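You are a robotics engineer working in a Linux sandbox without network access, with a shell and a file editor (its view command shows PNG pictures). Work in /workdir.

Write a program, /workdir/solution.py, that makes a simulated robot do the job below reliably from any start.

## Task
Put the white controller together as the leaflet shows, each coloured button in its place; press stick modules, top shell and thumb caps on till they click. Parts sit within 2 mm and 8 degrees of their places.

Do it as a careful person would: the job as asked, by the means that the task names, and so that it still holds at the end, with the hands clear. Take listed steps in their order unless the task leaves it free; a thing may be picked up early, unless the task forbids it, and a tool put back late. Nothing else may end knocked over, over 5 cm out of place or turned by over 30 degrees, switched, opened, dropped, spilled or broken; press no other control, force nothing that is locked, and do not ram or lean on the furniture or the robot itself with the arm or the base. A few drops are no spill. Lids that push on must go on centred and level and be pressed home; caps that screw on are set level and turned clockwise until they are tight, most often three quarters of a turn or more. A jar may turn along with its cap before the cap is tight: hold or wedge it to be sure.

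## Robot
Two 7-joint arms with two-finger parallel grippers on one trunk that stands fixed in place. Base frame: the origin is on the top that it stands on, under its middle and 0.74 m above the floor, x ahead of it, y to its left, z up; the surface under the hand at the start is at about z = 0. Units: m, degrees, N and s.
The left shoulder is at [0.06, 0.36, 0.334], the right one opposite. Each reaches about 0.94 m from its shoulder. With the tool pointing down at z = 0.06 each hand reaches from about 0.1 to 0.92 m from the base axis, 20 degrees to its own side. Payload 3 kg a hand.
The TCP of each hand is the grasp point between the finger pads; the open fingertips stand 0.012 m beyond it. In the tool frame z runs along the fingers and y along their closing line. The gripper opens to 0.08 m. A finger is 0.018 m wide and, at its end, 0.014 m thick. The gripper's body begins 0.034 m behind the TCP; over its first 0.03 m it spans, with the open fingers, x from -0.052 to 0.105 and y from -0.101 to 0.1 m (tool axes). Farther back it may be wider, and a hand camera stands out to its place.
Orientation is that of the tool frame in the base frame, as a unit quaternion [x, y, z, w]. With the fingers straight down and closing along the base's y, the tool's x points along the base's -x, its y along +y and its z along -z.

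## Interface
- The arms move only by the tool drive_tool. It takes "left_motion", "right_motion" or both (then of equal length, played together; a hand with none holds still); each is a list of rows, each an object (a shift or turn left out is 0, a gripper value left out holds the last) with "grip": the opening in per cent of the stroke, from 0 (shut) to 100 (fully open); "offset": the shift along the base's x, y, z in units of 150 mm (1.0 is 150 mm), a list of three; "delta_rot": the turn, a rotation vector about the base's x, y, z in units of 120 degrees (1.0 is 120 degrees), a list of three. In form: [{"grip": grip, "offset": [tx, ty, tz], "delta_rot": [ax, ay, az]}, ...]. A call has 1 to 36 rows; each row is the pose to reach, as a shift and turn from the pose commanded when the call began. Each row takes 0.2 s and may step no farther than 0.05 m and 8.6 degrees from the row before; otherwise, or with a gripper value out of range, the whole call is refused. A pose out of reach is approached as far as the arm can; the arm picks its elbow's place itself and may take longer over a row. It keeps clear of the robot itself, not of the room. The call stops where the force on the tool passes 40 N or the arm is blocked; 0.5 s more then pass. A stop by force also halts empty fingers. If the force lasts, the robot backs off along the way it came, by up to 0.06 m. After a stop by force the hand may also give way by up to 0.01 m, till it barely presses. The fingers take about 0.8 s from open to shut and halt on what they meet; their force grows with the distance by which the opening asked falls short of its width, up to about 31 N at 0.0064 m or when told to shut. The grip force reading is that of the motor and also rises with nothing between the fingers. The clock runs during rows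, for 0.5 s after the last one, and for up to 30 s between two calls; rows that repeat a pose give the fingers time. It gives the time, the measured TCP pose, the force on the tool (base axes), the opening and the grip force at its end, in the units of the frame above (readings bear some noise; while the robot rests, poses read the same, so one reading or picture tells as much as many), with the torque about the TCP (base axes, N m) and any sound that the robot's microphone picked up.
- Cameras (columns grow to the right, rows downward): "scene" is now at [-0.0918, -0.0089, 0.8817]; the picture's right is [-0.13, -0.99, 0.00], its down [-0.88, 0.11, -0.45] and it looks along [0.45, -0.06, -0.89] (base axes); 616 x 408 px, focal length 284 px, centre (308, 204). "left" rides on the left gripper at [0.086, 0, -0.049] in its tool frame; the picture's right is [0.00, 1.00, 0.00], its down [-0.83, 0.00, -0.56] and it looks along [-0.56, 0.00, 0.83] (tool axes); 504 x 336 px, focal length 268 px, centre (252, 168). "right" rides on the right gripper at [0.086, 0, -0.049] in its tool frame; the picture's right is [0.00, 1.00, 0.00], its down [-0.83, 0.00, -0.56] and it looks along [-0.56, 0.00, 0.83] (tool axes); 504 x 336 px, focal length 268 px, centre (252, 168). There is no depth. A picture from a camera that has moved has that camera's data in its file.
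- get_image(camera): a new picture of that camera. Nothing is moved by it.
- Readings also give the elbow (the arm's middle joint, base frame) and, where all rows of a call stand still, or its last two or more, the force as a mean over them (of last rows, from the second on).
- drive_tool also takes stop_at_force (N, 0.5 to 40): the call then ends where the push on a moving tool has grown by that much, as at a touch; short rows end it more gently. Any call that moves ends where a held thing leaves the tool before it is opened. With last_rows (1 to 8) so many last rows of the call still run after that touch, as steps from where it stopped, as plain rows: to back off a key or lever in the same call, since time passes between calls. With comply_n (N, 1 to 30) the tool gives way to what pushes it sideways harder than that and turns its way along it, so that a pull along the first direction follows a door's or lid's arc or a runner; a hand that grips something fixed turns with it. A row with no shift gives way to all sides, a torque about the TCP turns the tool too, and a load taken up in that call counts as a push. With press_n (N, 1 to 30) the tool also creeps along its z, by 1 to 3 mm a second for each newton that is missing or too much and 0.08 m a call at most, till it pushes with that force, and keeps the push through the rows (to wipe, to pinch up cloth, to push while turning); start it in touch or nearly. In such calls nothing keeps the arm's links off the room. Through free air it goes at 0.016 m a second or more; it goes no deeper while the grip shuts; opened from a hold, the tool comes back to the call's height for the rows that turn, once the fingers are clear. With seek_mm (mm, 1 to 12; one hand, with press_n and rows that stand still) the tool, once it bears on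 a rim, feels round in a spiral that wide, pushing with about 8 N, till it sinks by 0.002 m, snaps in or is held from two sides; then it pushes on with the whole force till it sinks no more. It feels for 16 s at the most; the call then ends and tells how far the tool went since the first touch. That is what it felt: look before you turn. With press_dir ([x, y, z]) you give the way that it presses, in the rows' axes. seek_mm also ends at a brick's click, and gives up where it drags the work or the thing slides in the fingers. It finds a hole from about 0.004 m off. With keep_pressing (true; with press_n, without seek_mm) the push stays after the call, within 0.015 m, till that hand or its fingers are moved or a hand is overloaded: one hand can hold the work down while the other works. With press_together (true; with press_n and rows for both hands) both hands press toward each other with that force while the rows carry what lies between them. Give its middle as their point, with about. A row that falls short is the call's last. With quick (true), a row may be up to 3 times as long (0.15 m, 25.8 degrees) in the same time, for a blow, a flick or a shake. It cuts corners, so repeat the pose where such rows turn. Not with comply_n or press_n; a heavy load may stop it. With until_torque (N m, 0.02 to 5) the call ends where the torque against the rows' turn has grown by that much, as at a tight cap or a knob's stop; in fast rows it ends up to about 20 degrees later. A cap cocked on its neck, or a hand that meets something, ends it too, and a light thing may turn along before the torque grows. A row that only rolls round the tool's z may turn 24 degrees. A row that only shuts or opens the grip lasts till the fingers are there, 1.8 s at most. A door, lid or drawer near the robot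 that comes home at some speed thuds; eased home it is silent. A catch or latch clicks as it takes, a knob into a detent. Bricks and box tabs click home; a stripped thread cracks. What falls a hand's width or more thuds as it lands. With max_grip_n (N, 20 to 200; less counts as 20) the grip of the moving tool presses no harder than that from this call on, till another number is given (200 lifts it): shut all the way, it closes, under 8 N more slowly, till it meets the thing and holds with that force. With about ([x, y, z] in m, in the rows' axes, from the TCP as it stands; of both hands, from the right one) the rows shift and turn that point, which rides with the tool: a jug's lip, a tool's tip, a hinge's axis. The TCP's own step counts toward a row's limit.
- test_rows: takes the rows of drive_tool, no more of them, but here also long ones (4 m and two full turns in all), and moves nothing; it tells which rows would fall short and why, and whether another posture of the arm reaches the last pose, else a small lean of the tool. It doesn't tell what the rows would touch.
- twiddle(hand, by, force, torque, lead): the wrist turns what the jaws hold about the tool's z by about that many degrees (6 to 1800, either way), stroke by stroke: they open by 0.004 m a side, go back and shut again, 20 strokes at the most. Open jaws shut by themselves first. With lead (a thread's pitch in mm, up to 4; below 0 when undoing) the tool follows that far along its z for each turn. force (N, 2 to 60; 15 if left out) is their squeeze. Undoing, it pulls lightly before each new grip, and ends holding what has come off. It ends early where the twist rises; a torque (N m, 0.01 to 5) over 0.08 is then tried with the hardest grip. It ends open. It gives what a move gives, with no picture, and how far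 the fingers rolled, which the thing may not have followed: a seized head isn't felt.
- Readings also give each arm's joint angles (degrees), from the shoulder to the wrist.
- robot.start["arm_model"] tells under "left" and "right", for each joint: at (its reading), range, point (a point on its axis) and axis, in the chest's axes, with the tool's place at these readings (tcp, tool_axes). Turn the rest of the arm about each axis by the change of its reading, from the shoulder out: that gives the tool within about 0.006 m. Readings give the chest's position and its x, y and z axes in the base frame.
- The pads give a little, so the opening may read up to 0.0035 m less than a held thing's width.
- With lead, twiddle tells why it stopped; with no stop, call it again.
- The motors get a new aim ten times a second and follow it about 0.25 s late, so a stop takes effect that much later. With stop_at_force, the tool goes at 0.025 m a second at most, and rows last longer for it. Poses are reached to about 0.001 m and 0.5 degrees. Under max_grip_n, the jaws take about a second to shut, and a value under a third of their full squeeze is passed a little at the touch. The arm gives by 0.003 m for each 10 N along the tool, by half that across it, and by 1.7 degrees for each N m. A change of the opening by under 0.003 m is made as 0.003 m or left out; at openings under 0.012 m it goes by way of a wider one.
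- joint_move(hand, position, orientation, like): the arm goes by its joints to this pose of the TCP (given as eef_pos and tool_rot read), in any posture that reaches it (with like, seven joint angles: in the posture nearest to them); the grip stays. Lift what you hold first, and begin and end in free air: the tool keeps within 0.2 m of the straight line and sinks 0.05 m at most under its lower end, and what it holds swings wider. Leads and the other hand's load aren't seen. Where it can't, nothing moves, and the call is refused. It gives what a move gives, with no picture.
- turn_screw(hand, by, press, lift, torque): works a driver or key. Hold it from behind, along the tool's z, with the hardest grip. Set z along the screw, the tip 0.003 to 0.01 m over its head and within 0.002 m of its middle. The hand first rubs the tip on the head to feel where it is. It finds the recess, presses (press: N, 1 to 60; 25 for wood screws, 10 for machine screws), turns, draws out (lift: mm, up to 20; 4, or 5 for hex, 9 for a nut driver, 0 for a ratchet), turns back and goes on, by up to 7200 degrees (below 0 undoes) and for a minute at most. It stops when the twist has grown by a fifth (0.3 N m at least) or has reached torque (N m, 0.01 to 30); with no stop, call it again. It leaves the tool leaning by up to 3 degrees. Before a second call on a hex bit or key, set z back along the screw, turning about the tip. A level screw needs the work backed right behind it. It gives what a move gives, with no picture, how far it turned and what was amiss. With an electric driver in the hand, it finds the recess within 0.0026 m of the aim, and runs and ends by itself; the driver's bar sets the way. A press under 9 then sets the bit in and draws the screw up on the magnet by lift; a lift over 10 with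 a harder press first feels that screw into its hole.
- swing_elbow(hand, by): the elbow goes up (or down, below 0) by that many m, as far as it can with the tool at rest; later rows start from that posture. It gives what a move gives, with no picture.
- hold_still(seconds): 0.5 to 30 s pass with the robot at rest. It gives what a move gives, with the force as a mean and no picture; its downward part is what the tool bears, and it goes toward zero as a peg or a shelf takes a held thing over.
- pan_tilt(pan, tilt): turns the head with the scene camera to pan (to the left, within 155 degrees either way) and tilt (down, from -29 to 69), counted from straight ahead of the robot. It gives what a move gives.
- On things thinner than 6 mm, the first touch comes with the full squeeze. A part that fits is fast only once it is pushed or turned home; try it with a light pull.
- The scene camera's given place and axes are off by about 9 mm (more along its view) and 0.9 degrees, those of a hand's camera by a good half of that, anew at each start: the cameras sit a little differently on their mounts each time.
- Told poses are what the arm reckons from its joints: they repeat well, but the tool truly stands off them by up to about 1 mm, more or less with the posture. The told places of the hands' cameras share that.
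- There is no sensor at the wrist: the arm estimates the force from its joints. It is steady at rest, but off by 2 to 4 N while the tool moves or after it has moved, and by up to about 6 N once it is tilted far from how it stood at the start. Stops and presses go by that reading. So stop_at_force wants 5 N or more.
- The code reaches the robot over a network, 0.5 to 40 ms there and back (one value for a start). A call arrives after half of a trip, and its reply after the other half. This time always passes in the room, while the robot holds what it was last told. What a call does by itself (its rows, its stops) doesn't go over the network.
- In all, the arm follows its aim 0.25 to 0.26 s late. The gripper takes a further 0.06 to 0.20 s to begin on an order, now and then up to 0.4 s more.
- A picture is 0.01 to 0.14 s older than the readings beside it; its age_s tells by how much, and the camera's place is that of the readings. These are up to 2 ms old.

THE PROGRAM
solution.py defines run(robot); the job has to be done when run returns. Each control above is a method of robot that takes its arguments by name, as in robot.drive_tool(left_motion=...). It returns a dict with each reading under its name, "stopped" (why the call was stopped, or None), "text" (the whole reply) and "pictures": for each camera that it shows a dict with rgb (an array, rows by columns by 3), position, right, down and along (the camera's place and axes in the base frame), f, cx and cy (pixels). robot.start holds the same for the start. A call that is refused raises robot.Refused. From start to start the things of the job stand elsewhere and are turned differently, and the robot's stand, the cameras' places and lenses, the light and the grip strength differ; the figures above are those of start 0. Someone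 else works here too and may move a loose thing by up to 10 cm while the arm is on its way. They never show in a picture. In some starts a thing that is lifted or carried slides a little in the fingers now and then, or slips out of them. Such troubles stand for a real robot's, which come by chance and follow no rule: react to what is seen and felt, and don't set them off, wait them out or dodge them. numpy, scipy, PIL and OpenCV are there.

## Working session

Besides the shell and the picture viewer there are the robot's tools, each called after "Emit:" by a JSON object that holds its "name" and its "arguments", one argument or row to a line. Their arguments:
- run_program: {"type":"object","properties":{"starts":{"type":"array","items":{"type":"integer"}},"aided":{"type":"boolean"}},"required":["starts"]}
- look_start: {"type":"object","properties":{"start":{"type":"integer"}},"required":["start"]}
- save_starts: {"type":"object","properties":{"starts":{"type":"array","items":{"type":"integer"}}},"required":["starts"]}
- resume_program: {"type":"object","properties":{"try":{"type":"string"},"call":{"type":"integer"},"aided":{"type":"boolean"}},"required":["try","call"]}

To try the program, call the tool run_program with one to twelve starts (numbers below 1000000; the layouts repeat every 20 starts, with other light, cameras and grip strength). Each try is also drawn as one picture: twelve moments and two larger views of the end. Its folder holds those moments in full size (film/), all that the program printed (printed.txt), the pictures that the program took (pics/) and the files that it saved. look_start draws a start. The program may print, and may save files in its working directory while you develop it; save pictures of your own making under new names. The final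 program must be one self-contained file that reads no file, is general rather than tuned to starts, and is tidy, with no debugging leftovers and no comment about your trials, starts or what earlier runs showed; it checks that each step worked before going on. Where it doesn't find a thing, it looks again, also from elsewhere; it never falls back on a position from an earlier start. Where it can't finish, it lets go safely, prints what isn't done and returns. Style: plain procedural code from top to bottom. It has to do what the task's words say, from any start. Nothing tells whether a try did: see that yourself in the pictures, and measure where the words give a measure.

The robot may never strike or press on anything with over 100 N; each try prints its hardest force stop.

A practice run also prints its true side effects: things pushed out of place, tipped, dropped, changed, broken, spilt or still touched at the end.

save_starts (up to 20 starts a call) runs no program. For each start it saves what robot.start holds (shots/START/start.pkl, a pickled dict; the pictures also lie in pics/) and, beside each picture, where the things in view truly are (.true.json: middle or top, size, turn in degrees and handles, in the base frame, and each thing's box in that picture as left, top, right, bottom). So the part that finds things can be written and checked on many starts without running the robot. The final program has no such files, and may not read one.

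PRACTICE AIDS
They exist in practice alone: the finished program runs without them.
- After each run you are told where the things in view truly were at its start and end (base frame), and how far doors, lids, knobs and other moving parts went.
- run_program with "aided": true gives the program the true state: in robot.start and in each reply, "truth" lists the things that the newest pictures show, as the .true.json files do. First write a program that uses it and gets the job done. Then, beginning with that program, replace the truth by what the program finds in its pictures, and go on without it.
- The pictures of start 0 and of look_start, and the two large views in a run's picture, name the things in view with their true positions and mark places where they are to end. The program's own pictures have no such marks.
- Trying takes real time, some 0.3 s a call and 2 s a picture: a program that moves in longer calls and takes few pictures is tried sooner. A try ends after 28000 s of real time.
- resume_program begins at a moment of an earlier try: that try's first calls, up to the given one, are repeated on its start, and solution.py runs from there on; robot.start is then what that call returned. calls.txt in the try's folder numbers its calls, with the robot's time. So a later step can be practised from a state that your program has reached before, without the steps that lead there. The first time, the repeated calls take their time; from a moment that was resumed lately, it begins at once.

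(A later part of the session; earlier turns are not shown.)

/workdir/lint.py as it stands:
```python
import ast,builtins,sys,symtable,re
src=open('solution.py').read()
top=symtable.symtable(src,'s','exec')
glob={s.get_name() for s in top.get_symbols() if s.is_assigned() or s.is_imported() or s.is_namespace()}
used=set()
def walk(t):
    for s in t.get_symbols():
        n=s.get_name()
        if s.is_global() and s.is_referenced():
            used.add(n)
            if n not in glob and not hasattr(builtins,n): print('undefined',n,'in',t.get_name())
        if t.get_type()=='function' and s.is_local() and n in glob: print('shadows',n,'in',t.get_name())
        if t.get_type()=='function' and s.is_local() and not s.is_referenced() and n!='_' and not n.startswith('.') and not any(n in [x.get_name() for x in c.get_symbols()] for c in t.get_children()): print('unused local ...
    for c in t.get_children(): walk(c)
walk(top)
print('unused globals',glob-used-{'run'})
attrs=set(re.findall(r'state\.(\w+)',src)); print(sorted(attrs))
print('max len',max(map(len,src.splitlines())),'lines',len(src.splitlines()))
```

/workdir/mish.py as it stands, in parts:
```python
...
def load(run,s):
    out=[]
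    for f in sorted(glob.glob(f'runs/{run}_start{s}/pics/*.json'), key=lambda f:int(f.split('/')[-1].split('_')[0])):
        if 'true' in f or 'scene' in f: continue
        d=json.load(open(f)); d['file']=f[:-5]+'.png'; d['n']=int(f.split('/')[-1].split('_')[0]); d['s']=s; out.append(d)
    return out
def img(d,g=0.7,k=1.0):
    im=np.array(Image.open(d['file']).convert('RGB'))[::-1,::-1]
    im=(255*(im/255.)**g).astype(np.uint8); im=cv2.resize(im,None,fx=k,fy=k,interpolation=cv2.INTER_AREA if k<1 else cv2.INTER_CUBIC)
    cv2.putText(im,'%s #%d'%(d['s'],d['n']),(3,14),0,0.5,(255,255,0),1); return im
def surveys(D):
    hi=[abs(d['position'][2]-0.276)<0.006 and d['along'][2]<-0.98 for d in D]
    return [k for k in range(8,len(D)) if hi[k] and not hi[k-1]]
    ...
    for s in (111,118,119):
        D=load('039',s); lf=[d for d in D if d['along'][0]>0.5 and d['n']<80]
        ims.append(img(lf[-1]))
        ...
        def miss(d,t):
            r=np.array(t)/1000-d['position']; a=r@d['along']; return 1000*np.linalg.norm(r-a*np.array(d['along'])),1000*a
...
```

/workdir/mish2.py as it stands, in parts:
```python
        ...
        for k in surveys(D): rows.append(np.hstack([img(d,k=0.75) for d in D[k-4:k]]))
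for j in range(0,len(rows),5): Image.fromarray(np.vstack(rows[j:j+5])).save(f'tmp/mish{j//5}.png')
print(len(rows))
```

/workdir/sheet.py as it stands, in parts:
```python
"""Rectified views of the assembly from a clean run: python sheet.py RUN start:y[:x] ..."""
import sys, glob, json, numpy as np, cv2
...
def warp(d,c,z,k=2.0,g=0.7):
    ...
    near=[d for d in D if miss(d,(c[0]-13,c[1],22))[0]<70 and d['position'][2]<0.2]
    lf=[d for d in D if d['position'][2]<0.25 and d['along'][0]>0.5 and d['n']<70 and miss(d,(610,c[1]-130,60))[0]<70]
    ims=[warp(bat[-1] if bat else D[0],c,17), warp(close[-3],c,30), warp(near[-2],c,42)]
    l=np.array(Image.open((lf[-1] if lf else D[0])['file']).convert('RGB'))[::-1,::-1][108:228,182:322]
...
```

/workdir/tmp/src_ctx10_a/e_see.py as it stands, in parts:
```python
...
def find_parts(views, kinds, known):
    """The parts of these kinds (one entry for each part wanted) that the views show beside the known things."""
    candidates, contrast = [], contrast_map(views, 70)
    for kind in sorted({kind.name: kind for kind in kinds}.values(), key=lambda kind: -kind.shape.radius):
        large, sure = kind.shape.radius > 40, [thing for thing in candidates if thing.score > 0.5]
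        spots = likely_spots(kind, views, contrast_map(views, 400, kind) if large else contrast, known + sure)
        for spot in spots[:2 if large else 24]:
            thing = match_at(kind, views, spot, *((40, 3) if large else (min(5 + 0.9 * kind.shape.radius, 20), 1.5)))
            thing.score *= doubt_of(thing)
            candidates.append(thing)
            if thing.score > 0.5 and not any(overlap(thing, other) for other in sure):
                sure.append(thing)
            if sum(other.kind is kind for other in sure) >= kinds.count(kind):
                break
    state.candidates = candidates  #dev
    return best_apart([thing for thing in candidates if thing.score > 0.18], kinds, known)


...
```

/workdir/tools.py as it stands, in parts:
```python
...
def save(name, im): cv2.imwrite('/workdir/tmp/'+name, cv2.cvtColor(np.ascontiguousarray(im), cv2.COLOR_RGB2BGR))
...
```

```bash
cd /workdir && sed -i 's/spots\[:2 if large else 24\]/spots[:6 if large else 24]/' src/e_see.py && ./mk.sh final && diff solution.py tmp/solution_final_038.py; python lint.py | tail -3; cp solution.py tmp/solution_final_040.py
```

```text
969c969
<         for spot in spots[:6 if large else 24]:
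---
>         for spot in spots[:2 if large else 24]:
unused globals set()
['aim', 'arms', 'base', 'clicked', 'failed', 'hand', 'inspected', 'kinds', 'leaflet', 'load', 'misses', 'mount', 'popped', 'reading', 'refuted', 'robot', 'seats', 'things', 'white']
max len 120 lines 1925
```

Emit:
{"name": "run_program", "arguments": {
  "starts": [120,121,122,123,124,125,126,127,128,129]
}}

```text
start 120: the program ran to its end; ended at 912 s after 562 calls; force stops 1, the hardest at 40 N; side effects: none; picture: runs/040_start120/film.png
truly, at the start (base frame, m): rumble motor middle [0.468, 0.047, 0.019], turned 63.0 degrees; rumble motor middle [0.399, -0.095, 0.019], turned -167.0 degrees; controller battery middle [0.454, -0.05, 0.011], turned -166.0 degrees; controller board middle [0.272, 0.227, 0.011], turned 129.0 degrees; button pad middle [0.482, -0.224, 0.009], turned -94.0 degrees; direction pad middle [0.196, -0.236, 0.009], turned -86.0 degrees; stick module middle [0.323, -0.181, 0.015], turned -135.0 degrees; stick module middle [0.3, -0.138, 0.015], turned -66.0 degrees; top shell middle [0.398, 0.21, 0.016], turned -90.0 degrees; seal tester power switch middle [0.855, -0.156, 0.198], turned to -12.0 degrees (shut -12.0, open 12.0); seal tester lid middle [0.95, -0.291, 0.282], turned to -0.0 degrees (shut 0.0, open 100.0); controller leaflet middle [0.614, 0.052, 0.133], turned -87.0 degrees; seal tester middle [0.95, -0.296, 0.197], turned -180.0 degrees; phone middle [0.95, 0.0, 0.145], turned 87.0 degrees
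truly, at the end (base frame, m): controller board middle [0.339, 0.029, 0.022], turned -90.0 degrees; teal button middle [0.343, -0.001, 0.033], turned -32.0 degrees; direction pad middle [0.343, 0.071, 0.032], turned 0.0 degrees; stick module middle [0.326, 0.015, 0.034], turned 90.0 degrees; stick module middle [0.326, 0.045, 0.034], turned 89.0 degrees; top shell middle [0.316, 0.029, 0.029], turned -90.0 degrees; thumb cap middle [0.326, 0.045, 0.046], turned 80.0 degrees; thumb cap middle [0.326, 0.015, 0.046], turned -89.0 degrees; seal tester lid middle [0.95, -0.291, 0.282], turned to -0.0 degrees (shut 0.0, open 100.0); seal tester middle [0.95, -0.296, 0.197], turned -180.0 degrees
truly, parts that move: seal tester power switch turns from -12 (shut) to 12 (open) degrees: -12 at the start, -12 to -12 on the way, -12 at the end; seal tester lid turns from 0 (shut) to 100 (open) degrees: -0 at the start, -0 to -0 on the way, -0 at the end

start 121: the program ran to its end; ended at 1082 s after 656 calls; force stops 0; side effects: none; picture: runs/040_start121/film.png
truly, at the start (base frame, m): rumble motor middle [0.411, -0.209, 0.019], turned -135.0 degrees; rumble motor middle [0.469, -0.02, 0.019], turned 50.0 degrees; controller battery middle [0.469, -0.274, 0.011], turned 41.0 degrees; controller board middle [0.273, 0.11, 0.011], turned -90.0 degrees; button pad middle [0.277, -0.406, 0.003], turned -101.0 degrees; yellow button middle [0.46, -0.146, 0.016], turned 144.0 degrees; purple button middle [0.388, -0.112, 0.016], turned -20.0 degrees; orange button middle [0.413, -0.042, 0.016], turned 1.0 degrees; teal button middle [0.47, 0.082, 0.016], turned 21.0 degrees; direction pad middle [0.348, -0.424, 0.009], turned -78.0 degrees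; top shell middle [0.397, 0.11, 0.016], turned -90.0 degrees; controller leaflet middle [0.613, -0.098, 0.133], turned -90.0 degrees; work tray middle [0.345, -0.07, 0.008], turned -90.0 degrees; lower shell middle [0.316, -0.07, 0.017], turned -90.0 degrees
truly, at the end (base frame, m): controller board middle [0.339, -0.069, 0.022], turned -91.0 degrees; teal button middle [0.342, -0.099, 0.033], turned -11.0 degrees; direction pad middle [0.343, -0.027, 0.032], turned -90.0 degrees; stick module middle [0.326, -0.054, 0.034], turned -91.0 degrees; stick module middle [0.325, -0.084, 0.034], turned -90.0 degrees; top shell middle [0.316, -0.07, 0.029], turned -90.0 degrees; thumb cap middle [0.326, -0.054, 0.046], turned -92.0 degrees; thumb cap middle [0.325, -0.084, 0.046], turned -77.0 degrees; seal tester power switch middle [0.855, -0.255, 0.198], turned to -12.0 degrees (shut -12.0, open 12.0); seal tester lid middle [0.95, -0.391, 0.282], turned to -0.0 degrees (shut 0.0, open 100.0); controller leaflet middle [0.613, -0.098, 0.133], turned -90.0 degrees; seal tester middle [0.95, -0.396, 0.197], turned -180.0 degrees; phone middle [0.95, -0.1, 0.145], turned 87.0 degrees
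truly, parts that move: seal tester lid turns from 0 (shut) to 100 (open) degrees: -0 at the start, -0 to -0 on the way, -0 at the end; seal tester power switch turns from -12 (shut) to 12 (open) degrees: -12 at the start, -12 to -12 on the way, -12 at the end

start 122: the program ran to its end; ended at 749 s after 475 calls; force stops 0; side effects: none; picture: runs/040_start122/film.png
truly, at the start (base frame, m): rumble motor middle [0.45, -0.109, 0.019], turned -173.0 degrees; rumble motor middle [0.44, -0.036, 0.019], turned -70.0 degrees; controller battery middle [0.373, -0.112, 0.011], turned -90.0 degrees; controller board middle [0.273, 0.21, 0.011], turned -90.0 degrees; button pad middle [0.487, -0.226, 0.007], turned 36.0 degrees; teal button middle [0.483, -0.092, 0.009], turned 76.0 degrees; direction pad middle [0.417, -0.295, 0.009], turned 23.0 degrees; top shell middle [0.398, 0.21, 0.016], turned -90.0 degrees; controller leaflet middle [0.609, 0.046, 0.133], turned -90.0 degrees; seal tester lid middle [0.95, -0.291, 0.282], turned to -0.0 degrees (shut 0.0, open 100.0); seal tester middle [0.95, -0.296, 0.197], turned -180.0 degrees; work tray middle [0.345, 0.03, 0.008], turned -90.0 degrees; lower shell middle [0.316, 0.03, 0.017], turned -90.0 degrees
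truly, at the end (base frame, m): purple button middle [0.343, -0.026, 0.033], turned -90.0 degrees; teal button middle [0.342, -0.001, 0.033], turned 49.0 degrees; direction pad middle [0.342, 0.071, 0.032], turned 0.0 degrees; stick module middle [0.325, 0.044, 0.034], turned -90.0 degrees; stick module middle [0.326, 0.014, 0.034], turned -90.0 degrees; top shell middle [0.316, 0.029, 0.029], turned -90.0 degrees; thumb cap middle [0.325, 0.044, 0.046], turned -89.0 degrees; thumb cap middle [0.326, 0.014, 0.046], turned -75.0 degrees; seal tester lid middle [0.95, -0.291, 0.282], turned to -0.0 degrees (shut 0.0, open 100.0); seal tester middle [0.95, -0.296, 0.197], turned -180.0 degrees
truly, parts that move: seal tester lid turns from 0 (shut) to 100 (open) degrees: -0 at the start, -0 to -0 on the way, -0 at the end

start 123: the program ran to its end; ended at 782 s after 494 calls; force stops 0; side effects: none; picture: runs/040_start123/film.png
truly, at the start (base frame, m): controller battery middle [0.39, -0.149, 0.011], turned 25.0 degrees; controller board middle [0.295, 0.221, 0.011], turned -78.0 degrees; button pad middle [0.281, -0.248, 0.008], turned -35.0 degrees; direction pad middle [0.457, -0.272, 0.009], turned 82.0 degrees; top shell middle [0.398, 0.21, 0.016], turned -90.0 degrees; controller leaflet middle [0.599, 0.065, 0.133], turned -92.0 degrees; seal tester power switch middle [0.855, -0.156, 0.198], turned to -12.0 degrees (shut -12.0, open 12.0); seal tester test button middle [0.9, -0.157, 0.198], slid to -0.0 (shut 0.0, open 0.003); seal tester middle [0.95, -0.296, 0.197], turned -180.0 degrees
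truly, at the end (base frame, m): button pad middle [0.342, -0.012, 0.026], turned -90.0 degrees; teal button middle [0.342, 0.0, 0.033], turned 125.0 degrees; direction pad middle [0.341, 0.072, 0.032], turned 90.0 degrees; stick module middle [0.325, 0.015, 0.034], turned 0.0 degrees; stick module middle [0.325, 0.045, 0.034], turned -90.0 degrees; top shell middle [0.315, 0.03, 0.029], turned -89.0 degrees; thumb cap middle [0.325, 0.045, 0.046], turned -89.0 degrees; thumb cap middle [0.325, 0.015, 0.046], turned -104.0 degrees; seal tester lid middle [0.95, -0.291, 0.282], turned to -0.0 degrees (shut 0.0, open 100.0); seal tester middle [0.95, -0.296, 0.197], turned -180.0 degrees
truly, parts that move: seal tester power switch turns from -12 (shut) to 12 (open) degrees: -12 at the start, -12 to -12 on the way, -12 at the end; seal tester test button slides from 0 (shut) to 3 (open) mm: -0 at the start, -0 to -0 on the way, -0 at the end; seal tester lid turns from 0 (shut) to 100 (open) degrees: -0 at the start, -0 to -0 on the way, -0 at the end

start 124: the program ran to its end; ended at 910 s after 532 calls; force stops 0; side effects: none; picture: runs/040_start124/film.png
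truly, at the start (base frame, m): rumble motor middle [0.499, -0.018, 0.01], turned -98.0 degrees; controller battery middle [0.393, -0.096, 0.011], turned -36.0 degrees; controller board middle [0.259, 0.149, 0.011], turned -3.0 degrees; button pad middle [0.362, -0.225, 0.01], turned 28.0 degrees; direction pad middle [0.485, -0.192, 0.013], turned 178.0 degrees; top shell middle [0.398, 0.21, 0.016], turned -90.0 degrees; controller leaflet middle [0.608, 0.016, 0.133], turned -90.0 degrees; seal tester lid middle [0.95, -0.291, 0.282], turned to -0.0 degrees (shut 0.0, open 100.0); seal tester middle [0.95, -0.296, 0.197], turned -180.0 degrees; phone middle [0.95, 0.0, 0.145], turned 87.0 degrees; work tray middle [0.345, 0.03, 0.008], turned -90.0 degrees
truly, at the end (base frame, m): controller board middle [0.339, 0.029, 0.022], turned -90.0 degrees; teal button middle [0.343, 0.0, 0.033], turned -170.0 degrees; direction pad middle [0.343, 0.071, 0.032], turned 90.0 degrees; stick module middle [0.326, 0.044, 0.034], turned 90.0 degrees; stick module middle [0.326, 0.014, 0.034], turned 0.0 degrees; top shell middle [0.316, 0.029, 0.029], turned -90.0 degrees; thumb cap middle [0.326, 0.044, 0.046], turned 78.0 degrees; thumb cap middle [0.326, 0.014, 0.046], turned 101.0 degrees; seal tester lid middle [0.95, -0.291, 0.282], turned to -0.0 degrees (shut 0.0, open 100.0); seal tester middle [0.95, -0.296, 0.197], turned -180.0 degrees; controller leaflet middle [0.608, 0.016, 0.133], turned -90.0 degrees
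truly, parts that move: seal tester lid turns from 0 (shut) to 100 (open) degrees: -0 at the start, -0 to -0 on the way, -0 at the end

start 125: the program ran to its end; ended at 872 s after 536 calls; force stops 1, the hardest at 40 N; side effects: none; picture: runs/040_start125/film.png
truly, at the start (base frame, m): rumble motor middle [0.488, -0.027, 0.012], turned -112.0 degrees; rumble motor middle [0.473, 0.055, 0.019], turned -139.0 degrees; controller battery middle [0.373, -0.112, 0.011], turned -90.0 degrees; controller board middle [0.273, 0.21, 0.011], turned -90.0 degrees; button pad middle [0.279, -0.212, 0.01], turned 123.0 degrees; orange button middle [0.457, -0.123, 0.016], turned -77.0 degrees; direction pad middle [0.3, -0.321, 0.009], turned -3.0 degrees; stick module middle [0.313, -0.1, 0.018], turned -90.0 degrees; stick module middle [0.289, -0.137, 0.015], turned 136.0 degrees; top shell middle [0.397, 0.21, 0.016], turned -90.0 degrees; controller leaflet middle [0.618, 0.034, 0.133], turned -89.0 degrees; seal tester lid middle [0.95, -0.291, 0.282], turned to -0.0 degrees (shut 0.0, open 100.0); seal tester middle [0.95, -0.296, 0.197], turned -180.0 degrees; work tray middle [0.345, 0.03, 0.008], turned -90.0 degrees; lower shell middle [0.316, 0.03, 0.017], turned -90.0 degrees
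truly, at the end (base frame, m): controller board middle [0.338, 0.029, 0.022], turned -89.0 degrees; button pad middle [0.342, -0.013, 0.026], turned 91.0 degrees; teal button middle [0.342, 0.0, 0.033], turned 9.0 degrees; direction pad middle [0.341, 0.071, 0.032], turned 0.0 degrees; stick module middle [0.325, 0.044, 0.034], turned -91.0 degrees; stick module middle [0.325, 0.014, 0.034], turned -90.0 degrees; top shell middle [0.316, 0.029, 0.029], turned -90.0 degrees; thumb cap middle [0.325, 0.044, 0.046], turned -93.0 degrees; thumb cap middle [0.325, 0.014, 0.046], turned -64.0 degrees; seal tester lid middle [0.95, -0.291, 0.282], turned to -0.0 degrees (shut 0.0, open 100.0); seal tester middle [0.95, -0.296, 0.197], turned -180.0 degrees
truly, parts that move: seal tester lid turns from 0 (shut) to 100 (open) degrees: -0 at the start, -0 to -0 on the way, -0 at the end

start 126: the program ran to its end; ended at 1036 s after 622 calls; force stops 1, the hardest at 40 N; side effects: none; picture: runs/040_start126/film.png
truly, at the start (base frame, m): rumble motor middle [0.426, 0.088, 0.019], turned 107.0 degrees; rumble motor middle [0.504, -0.017, 0.01], turned -94.0 degrees; controller battery middle [0.373, -0.112, 0.011], turned -90.0 degrees; controller board middle [0.273, 0.21, 0.011], turned -90.0 degrees; button pad middle [0.222, -0.289, 0.003], turned -150.0 degrees; yellow button middle [0.489, 0.229, 0.009], turned -21.0 degrees; direction pad middle [0.163, -0.251, 0.009], turned 176.0 degrees; stick module middle [0.324, -0.078, 0.015], turned -150.0 degrees; stick module middle [0.294, -0.164, 0.015], turned -120.0 degrees; top shell middle [0.398, 0.21, 0.016], turned -90.0 degrees; thumb cap middle [0.257, -0.1, 0.014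], turned -90.0 degrees; thumb cap middle [0.257, -0.15, 0.014], turned -90.0 degrees; seal tester power switch middle [0.855, -0.156, 0.198], turned to -12.0 degrees (shut -12.0, open 12.0); controller leaflet middle [0.616, -0.014, 0.133], turned -91.0 degrees; seal tester lid middle [0.95, -0.291, 0.282], turned to -0.0 degrees (shut 0.0, open 100.0); seal tester middle [0.95, -0.296, 0.197], turned -180.0 degrees
truly, at the end (base frame, m): teal button middle [0.343, 0.001, 0.033], turned -140.0 degrees; direction pad middle [0.343, 0.072, 0.032], turned -180.0 degrees; stick module middle [0.326, 0.045, 0.034], turned 2.0 degrees; stick module middle [0.326, 0.015, 0.034], turned 89.0 degrees; top shell middle [0.316, 0.03, 0.029], turned -90.0 degrees; thumb cap middle [0.326, 0.045, 0.046], turned -91.0 degrees; thumb cap middle [0.326, 0.015, 0.046], turned -75.0 degrees; seal tester lid middle [0.95, -0.291, 0.282], turned to -0.0 degrees (shut 0.0, open 100.0); seal tester middle [0.95, -0.296, 0.197], turned -180.0 degrees; controller leaflet middle [0.616, -0.014, 0.133], turned -91.0 degrees
truly, parts that move: seal tester power switch turns from -12 (shut) to 12 (open) degrees: -12 at the start, -12 to -12 on the way, -12 at the end; seal tester lid turns from 0 (shut) to 100 (open) degrees: -0 at the start, -0 to -0 on the way, -0 at the end

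start 127: the program ran to its end; ended at 1044 s after 605 calls; force stops 0; side effects: none; picture: runs/040_start127/film.png
truly, at the start (base frame, m): controller battery middle [0.373, -0.112, 0.011], turned -90.0 degrees; controller board middle [0.267, 0.191, 0.011], turned 52.0 degrees; button pad middle [0.399, -0.208, 0.01], turned -157.0 degrees; orange button middle [0.486, -0.049, 0.009], turned 24.0 degrees; direction pad middle [0.308, -0.251, 0.013], turned 114.0 degrees; top shell middle [0.398, 0.21, 0.016], turned -90.0 degrees; seal tester power switch middle [0.855, -0.156, 0.198], turned to -12.0 degrees (shut -12.0, open 12.0); seal tester test button middle [0.9, -0.157, 0.198], slid to -0.0 (shut 0.0, open 0.003); controller leaflet middle [0.615, -0.006, 0.133], turned -88.0 degrees; seal tester middle [0.95, -0.296, 0.197], turned -180.0 degrees; phone middle [0.95, 0.0, 0.145], turned 87.0 degrees; work tray middle [0.345, 0.03, 0.008], turned -90.0 degrees
truly, at the end (base frame, m): controller board middle [0.339, 0.031, 0.022], turned -91.0 degrees; teal button middle [0.341, 0.001, 0.033], turned -54.0 degrees; direction pad middle [0.343, 0.072, 0.032], turned 88.0 degrees; stick module middle [0.326, 0.046, 0.034], turned -91.0 degrees; stick module middle [0.325, 0.016, 0.034], turned -91.0 degrees; top shell middle [0.316, 0.031, 0.029], turned -91.0 degrees; thumb cap middle [0.326, 0.046, 0.046], turned -177.0 degrees; thumb cap middle [0.325, 0.016, 0.046], turned -62.0 degrees; seal tester lid middle [0.95, -0.291, 0.282], turned to -0.0 degrees (shut 0.0, open 100.0); seal tester middle [0.95, -0.296, 0.197], turned -180.0 degrees; controller leaflet middle [0.615, -0.006, 0.133], turned -88.0 degrees
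truly, parts that move: seal tester power switch turns from -12 (shut) to 12 (open) degrees: -12 at the start, -12 to -12 on the way, -12 at the end; seal tester test button slides from 0 (shut) to 3 (open) mm: -0 at the start, -0 to -0 on the way, -0 at the end; seal tester lid turns from 0 (shut) to 100 (open) degrees: -0 at the start, -0 to -0 on the way, -0 at the end

start 128: the program ran to its end; ended at 1046 s after 646 calls; force stops 0; side effects: none; picture: runs/040_start128/film.png
truly, at the start (base frame, m): rumble motor middle [0.417, -0.154, 0.019], turned 96.0 degrees; rumble motor middle [0.395, 0.05, 0.019], turned 126.0 degrees; controller battery middle [0.474, -0.162, 0.011], turned 50.0 degrees; controller board middle [0.273, 0.21, 0.011], turned -90.0 degrees; button pad middle [0.247, -0.239, 0.01], turned -133.0 degrees; teal button middle [0.42, 0.094, 0.016], turned 6.0 degrees; direction pad middle [0.499, -0.258, 0.009], turned -27.0 degrees; stick module middle [0.313, -0.15, 0.018], turned -90.0 degrees; top shell middle [0.407, 0.238, 0.016], turned 85.0 degrees; seal tester power switch middle [0.855, -0.156, 0.198], turned to -12.0 degrees (shut -12.0, open 12.0); controller leaflet middle [0.621, 0.056, 0.133], turned -89.0 degrees; seal tester lid middle [0.95, -0.291, 0.282], turned to -0.0 degrees (shut 0.0, open 100.0); seal tester middle [0.95, -0.296, 0.197], turned -180.0 degrees; work tray middle [0.345, 0.03, 0.008], turned -90.0 degrees; lower shell middle [0.316, 0.03, 0.017], turned -90.0 degrees; phone middle [0.95, 0.0, 0.145], turned 87.0 degrees
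truly, at the end (base frame, m): controller board middle [0.339, 0.03, 0.022], turned -90.0 degrees; button pad middle [0.342, -0.012, 0.026], turned -180.0 degrees; teal button middle [0.342, 0.001, 0.033], turned 65.0 degrees; direction pad middle [0.343, 0.072, 0.032], turned -91.0 degrees; stick module middle [0.325, 0.015, 0.034], turned 89.0 degrees; stick module middle [0.326, 0.045, 0.034], turned -91.0 degrees; top shell middle [0.316, 0.03, 0.029], turned -90.0 degrees; thumb cap middle [0.326, 0.045, 0.046], turned -63.0 degrees; thumb cap middle [0.325, 0.015, 0.046], turned 138.0 degrees; seal tester lid middle [0.95, -0.291, 0.282], turned to -0.0 degrees (shut 0.0, open 100.0); seal tester middle [0.95, -0.296, 0.197], turned -180.0 degrees
truly, parts that move: seal tester power switch turns from -12 (shut) to 12 (open) degrees: -12 at the start, -12 to -12 on the way, -12 at the end; seal tester lid turns from 0 (shut) to 100 (open) degrees: -0 at the start, -0 to -0 on the way, -0 at the end

start 129: the program ran to its end; ended at 751 s after 467 calls; force stops 0; side effects: none; picture: runs/040_start129/film.png
truly, at the start (base frame, m): rumble motor middle [0.411, 0.103, 0.019], turned -50.0 degrees; rumble motor middle [0.454, -0.123, 0.019], turned 92.0 degrees; controller battery middle [0.373, -0.112, 0.011], turned -90.0 degrees; controller board middle [0.273, 0.21, 0.011], turned -90.0 degrees; button pad middle [0.264, -0.331, 0.003], turned 14.0 degrees; yellow button middle [0.416, 0.037, 0.016], turned -58.0 degrees; purple button middle [0.489, -0.034, 0.009], turned -122.0 degrees; orange button middle [0.483, -0.161, 0.009], turned -105.0 degrees; teal button middle [0.473, 0.06, 0.016], turned 45.0 degrees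; direction pad middle [0.385, -0.213, 0.016], turned -20.0 degrees; top shell middle [0.405, 0.213, 0.016], turned 12.0 degrees; controller leaflet middle [0.61, 0.03, 0.133], turned -90.0 degrees; work tray middle [0.345, 0.03, 0.008], turned -90.0 degrees; lower shell middle [0.316, 0.03, 0.017], turned -90.0 degrees
truly, at the end (base frame, m): controller board middle [0.339, 0.031, 0.022], turned -90.0 degrees; button pad middle [0.342, -0.011, 0.026], turned 90.0 degrees; teal button middle [0.342, 0.001, 0.033], turned 30.0 degrees; direction pad middle [0.342, 0.073, 0.032], turned 0.0 degrees; stick module middle [0.325, 0.046, 0.034], turned -90.0 degrees; stick module middle [0.325, 0.016, 0.034], turned 0.0 degrees; top shell middle [0.316, 0.03, 0.029], turned -89.0 degrees; thumb cap middle [0.325, 0.046, 0.046], turned 178.0 degrees; thumb cap middle [0.325, 0.016, 0.046], turned 42.0 degrees; seal tester lid middle [0.95, -0.291, 0.282], turned to -0.0 degrees (shut 0.0, open 100.0); seal tester middle [0.95, -0.296, 0.197], turned -180.0 degrees
truly, parts that move: seal tester lid turns from 0 (shut) to 100 (open) degrees: -0 at the start, -0 to -0 on the way, -0 at the end
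```

```bash
cd /workdir; cat runs/040_start12?/printed.txt | head; python - <<'EOF'
s=open('sheet.py').read()
s=s.replace("lf=[d for d in D if d['position'][2]<0.25 and d['along'][0]>0.5 and d['n']<70 and miss(d,(610,c[1]-130,60))[0]<70]","lf=[d for d in D if d['along'][0]>0.5 and d['n']<80]")
s=s.replace("warp(close[-3],c,30)","warp([d for d in close if d['n']>90 and green(d)][-3],c,30)")
s=s.replace("    bat=[","    def green(d):\n        o=warp(d,c,23,1,1).astype(float)[25:65,40:150].reshape(-1,3); return np.mean((o[:,1]>1.3*o[:,0])&(o[:,1]>1.05*o[:,2]))>0.12\n    bat=[")
open('sheet.py','w').write(s)
EOF
python sheet.py 040 120 121:-70 122 123 124 && cp tmp/sheet.png tmp/sheet_a.png && python sheet.py 040 125 126 127 128 129 && cp tmp/sheet.png tmp/sheet_b.png; python -c "
from mish import *
for s in range(120,130):
    D=load('040',s); print(s,[D[k]['n'] for k in surveys(D)])"
```

```text
120 []
121 [279, 374, 420]
122 []
123 []
124 []
125 [443]
126 [511]
127 [164, 403]
128 [475, 558, 641]
129 []
```

View /workdir/tmp/sheet_a.png

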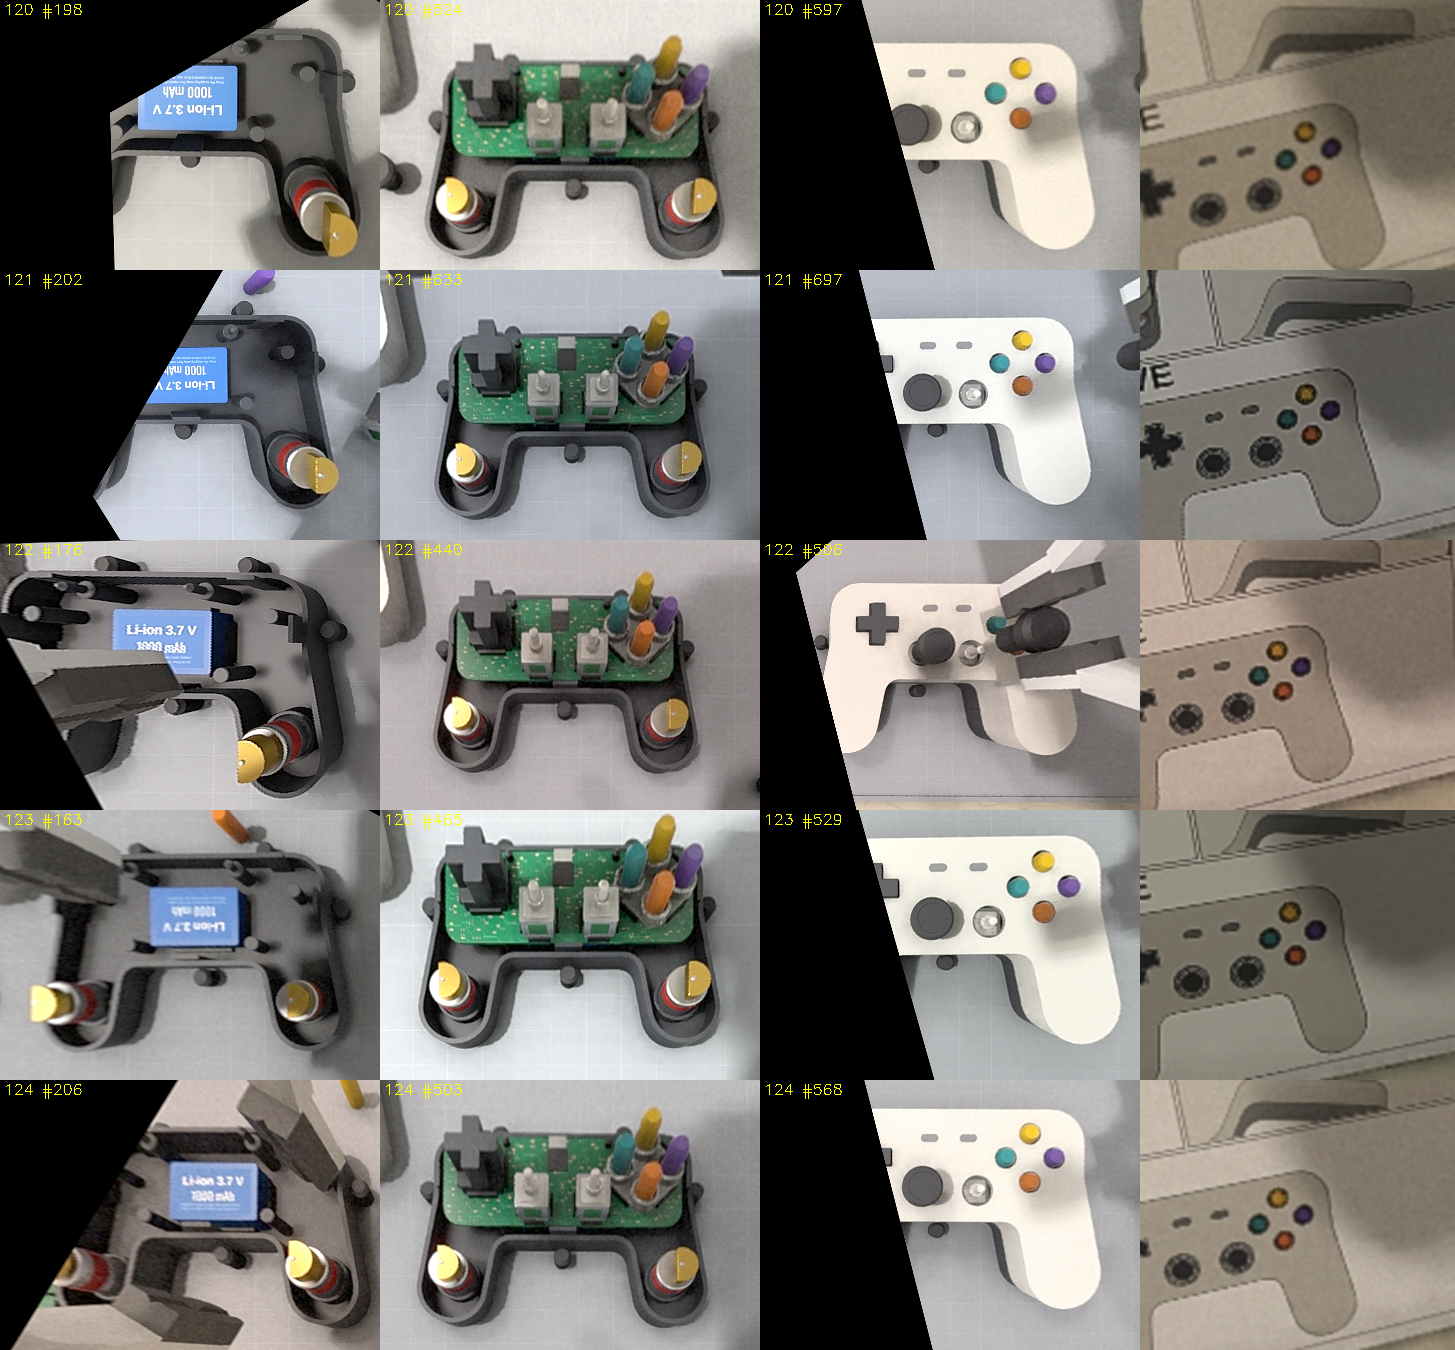

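View /workdir/tmp/sheet_b.png

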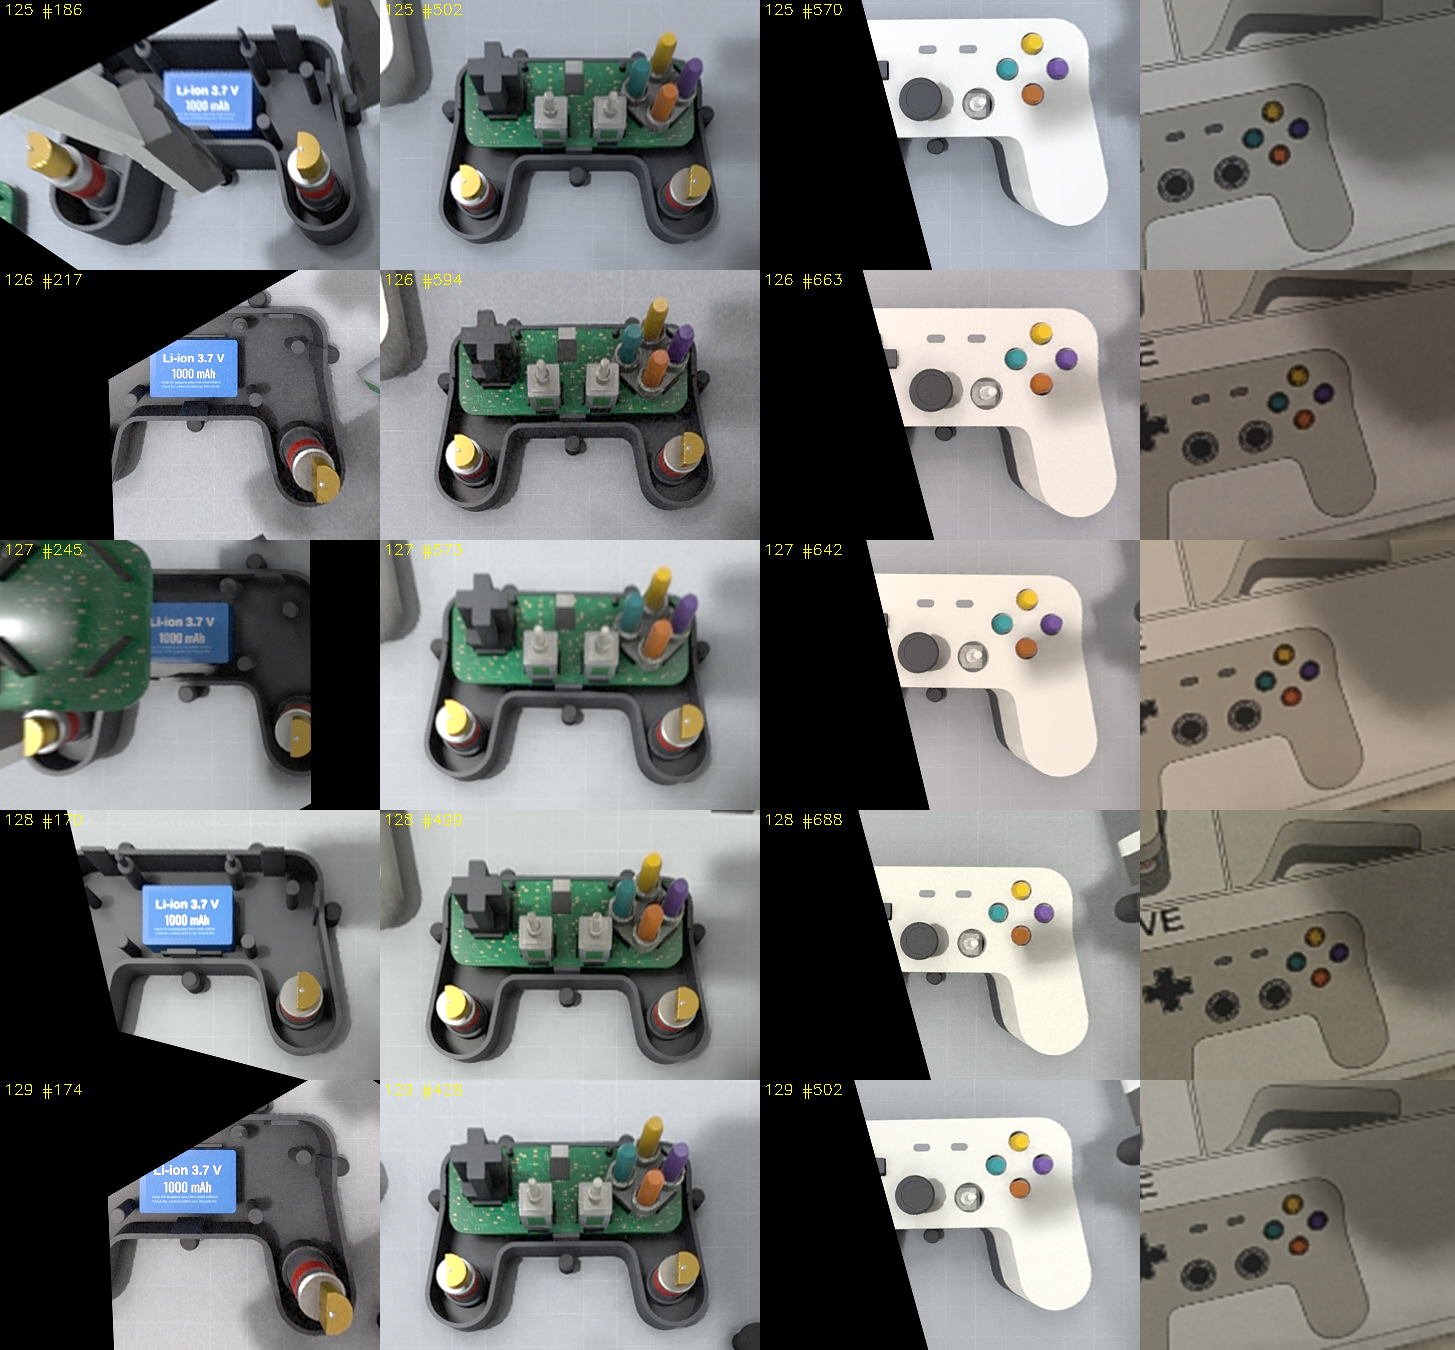

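```bash
cd /workdir && cat > t53.py <<'EOF'
from mish import *
rows=[]
for s in range(120,130):
    D=load('040',s)
    for k in surveys(D): rows.append(np.hstack([img(d,k=0.55) for d in D[k-4:k]+[D[k+6]]]))
for j in range(0,len(rows),5): Image.fromarray(np.vstack(rows[j:j+5])).save(f'tmp/mish{j//5}.png')
D=[d for d in load('040',126) if 560<d['n']<670]
ims=[]
for d in D:
    r=np.array([0.355,-0.012,0.038])-d['position']; x,y,w=(r@np.array(d[a]) for a in ('right','down','along'))
    u,v=int(x/w*d['f']+d['cx']),int(y/w*d['f']+d['cy'])
    if w<0.2 and 45<u<459 and 45<v<291:
        im=np.array(Image.open(d['file']).convert('RGB'))[v-45:v+45,u-45:u+45][::-1,::-1]
        im=cv2.resize((255*(im/255.)**0.7).astype(np.uint8),None,fx=4,fy=4,interpolation=cv2.INTER_CUBIC); cv2.putText(im,str(d['n']),(3,14),0,0.5,(255,255,0),1); ims.append(im)
ims+=[ims[0]*0]*(-len(ims)%4)
Image.fromarray(np.vstack([np.hstack(ims[j:j+4]) for j in range(0,len(ims),4)])).save('tmp/sheet.png')
EOF
python t53.py
```

```text
(no output)
```

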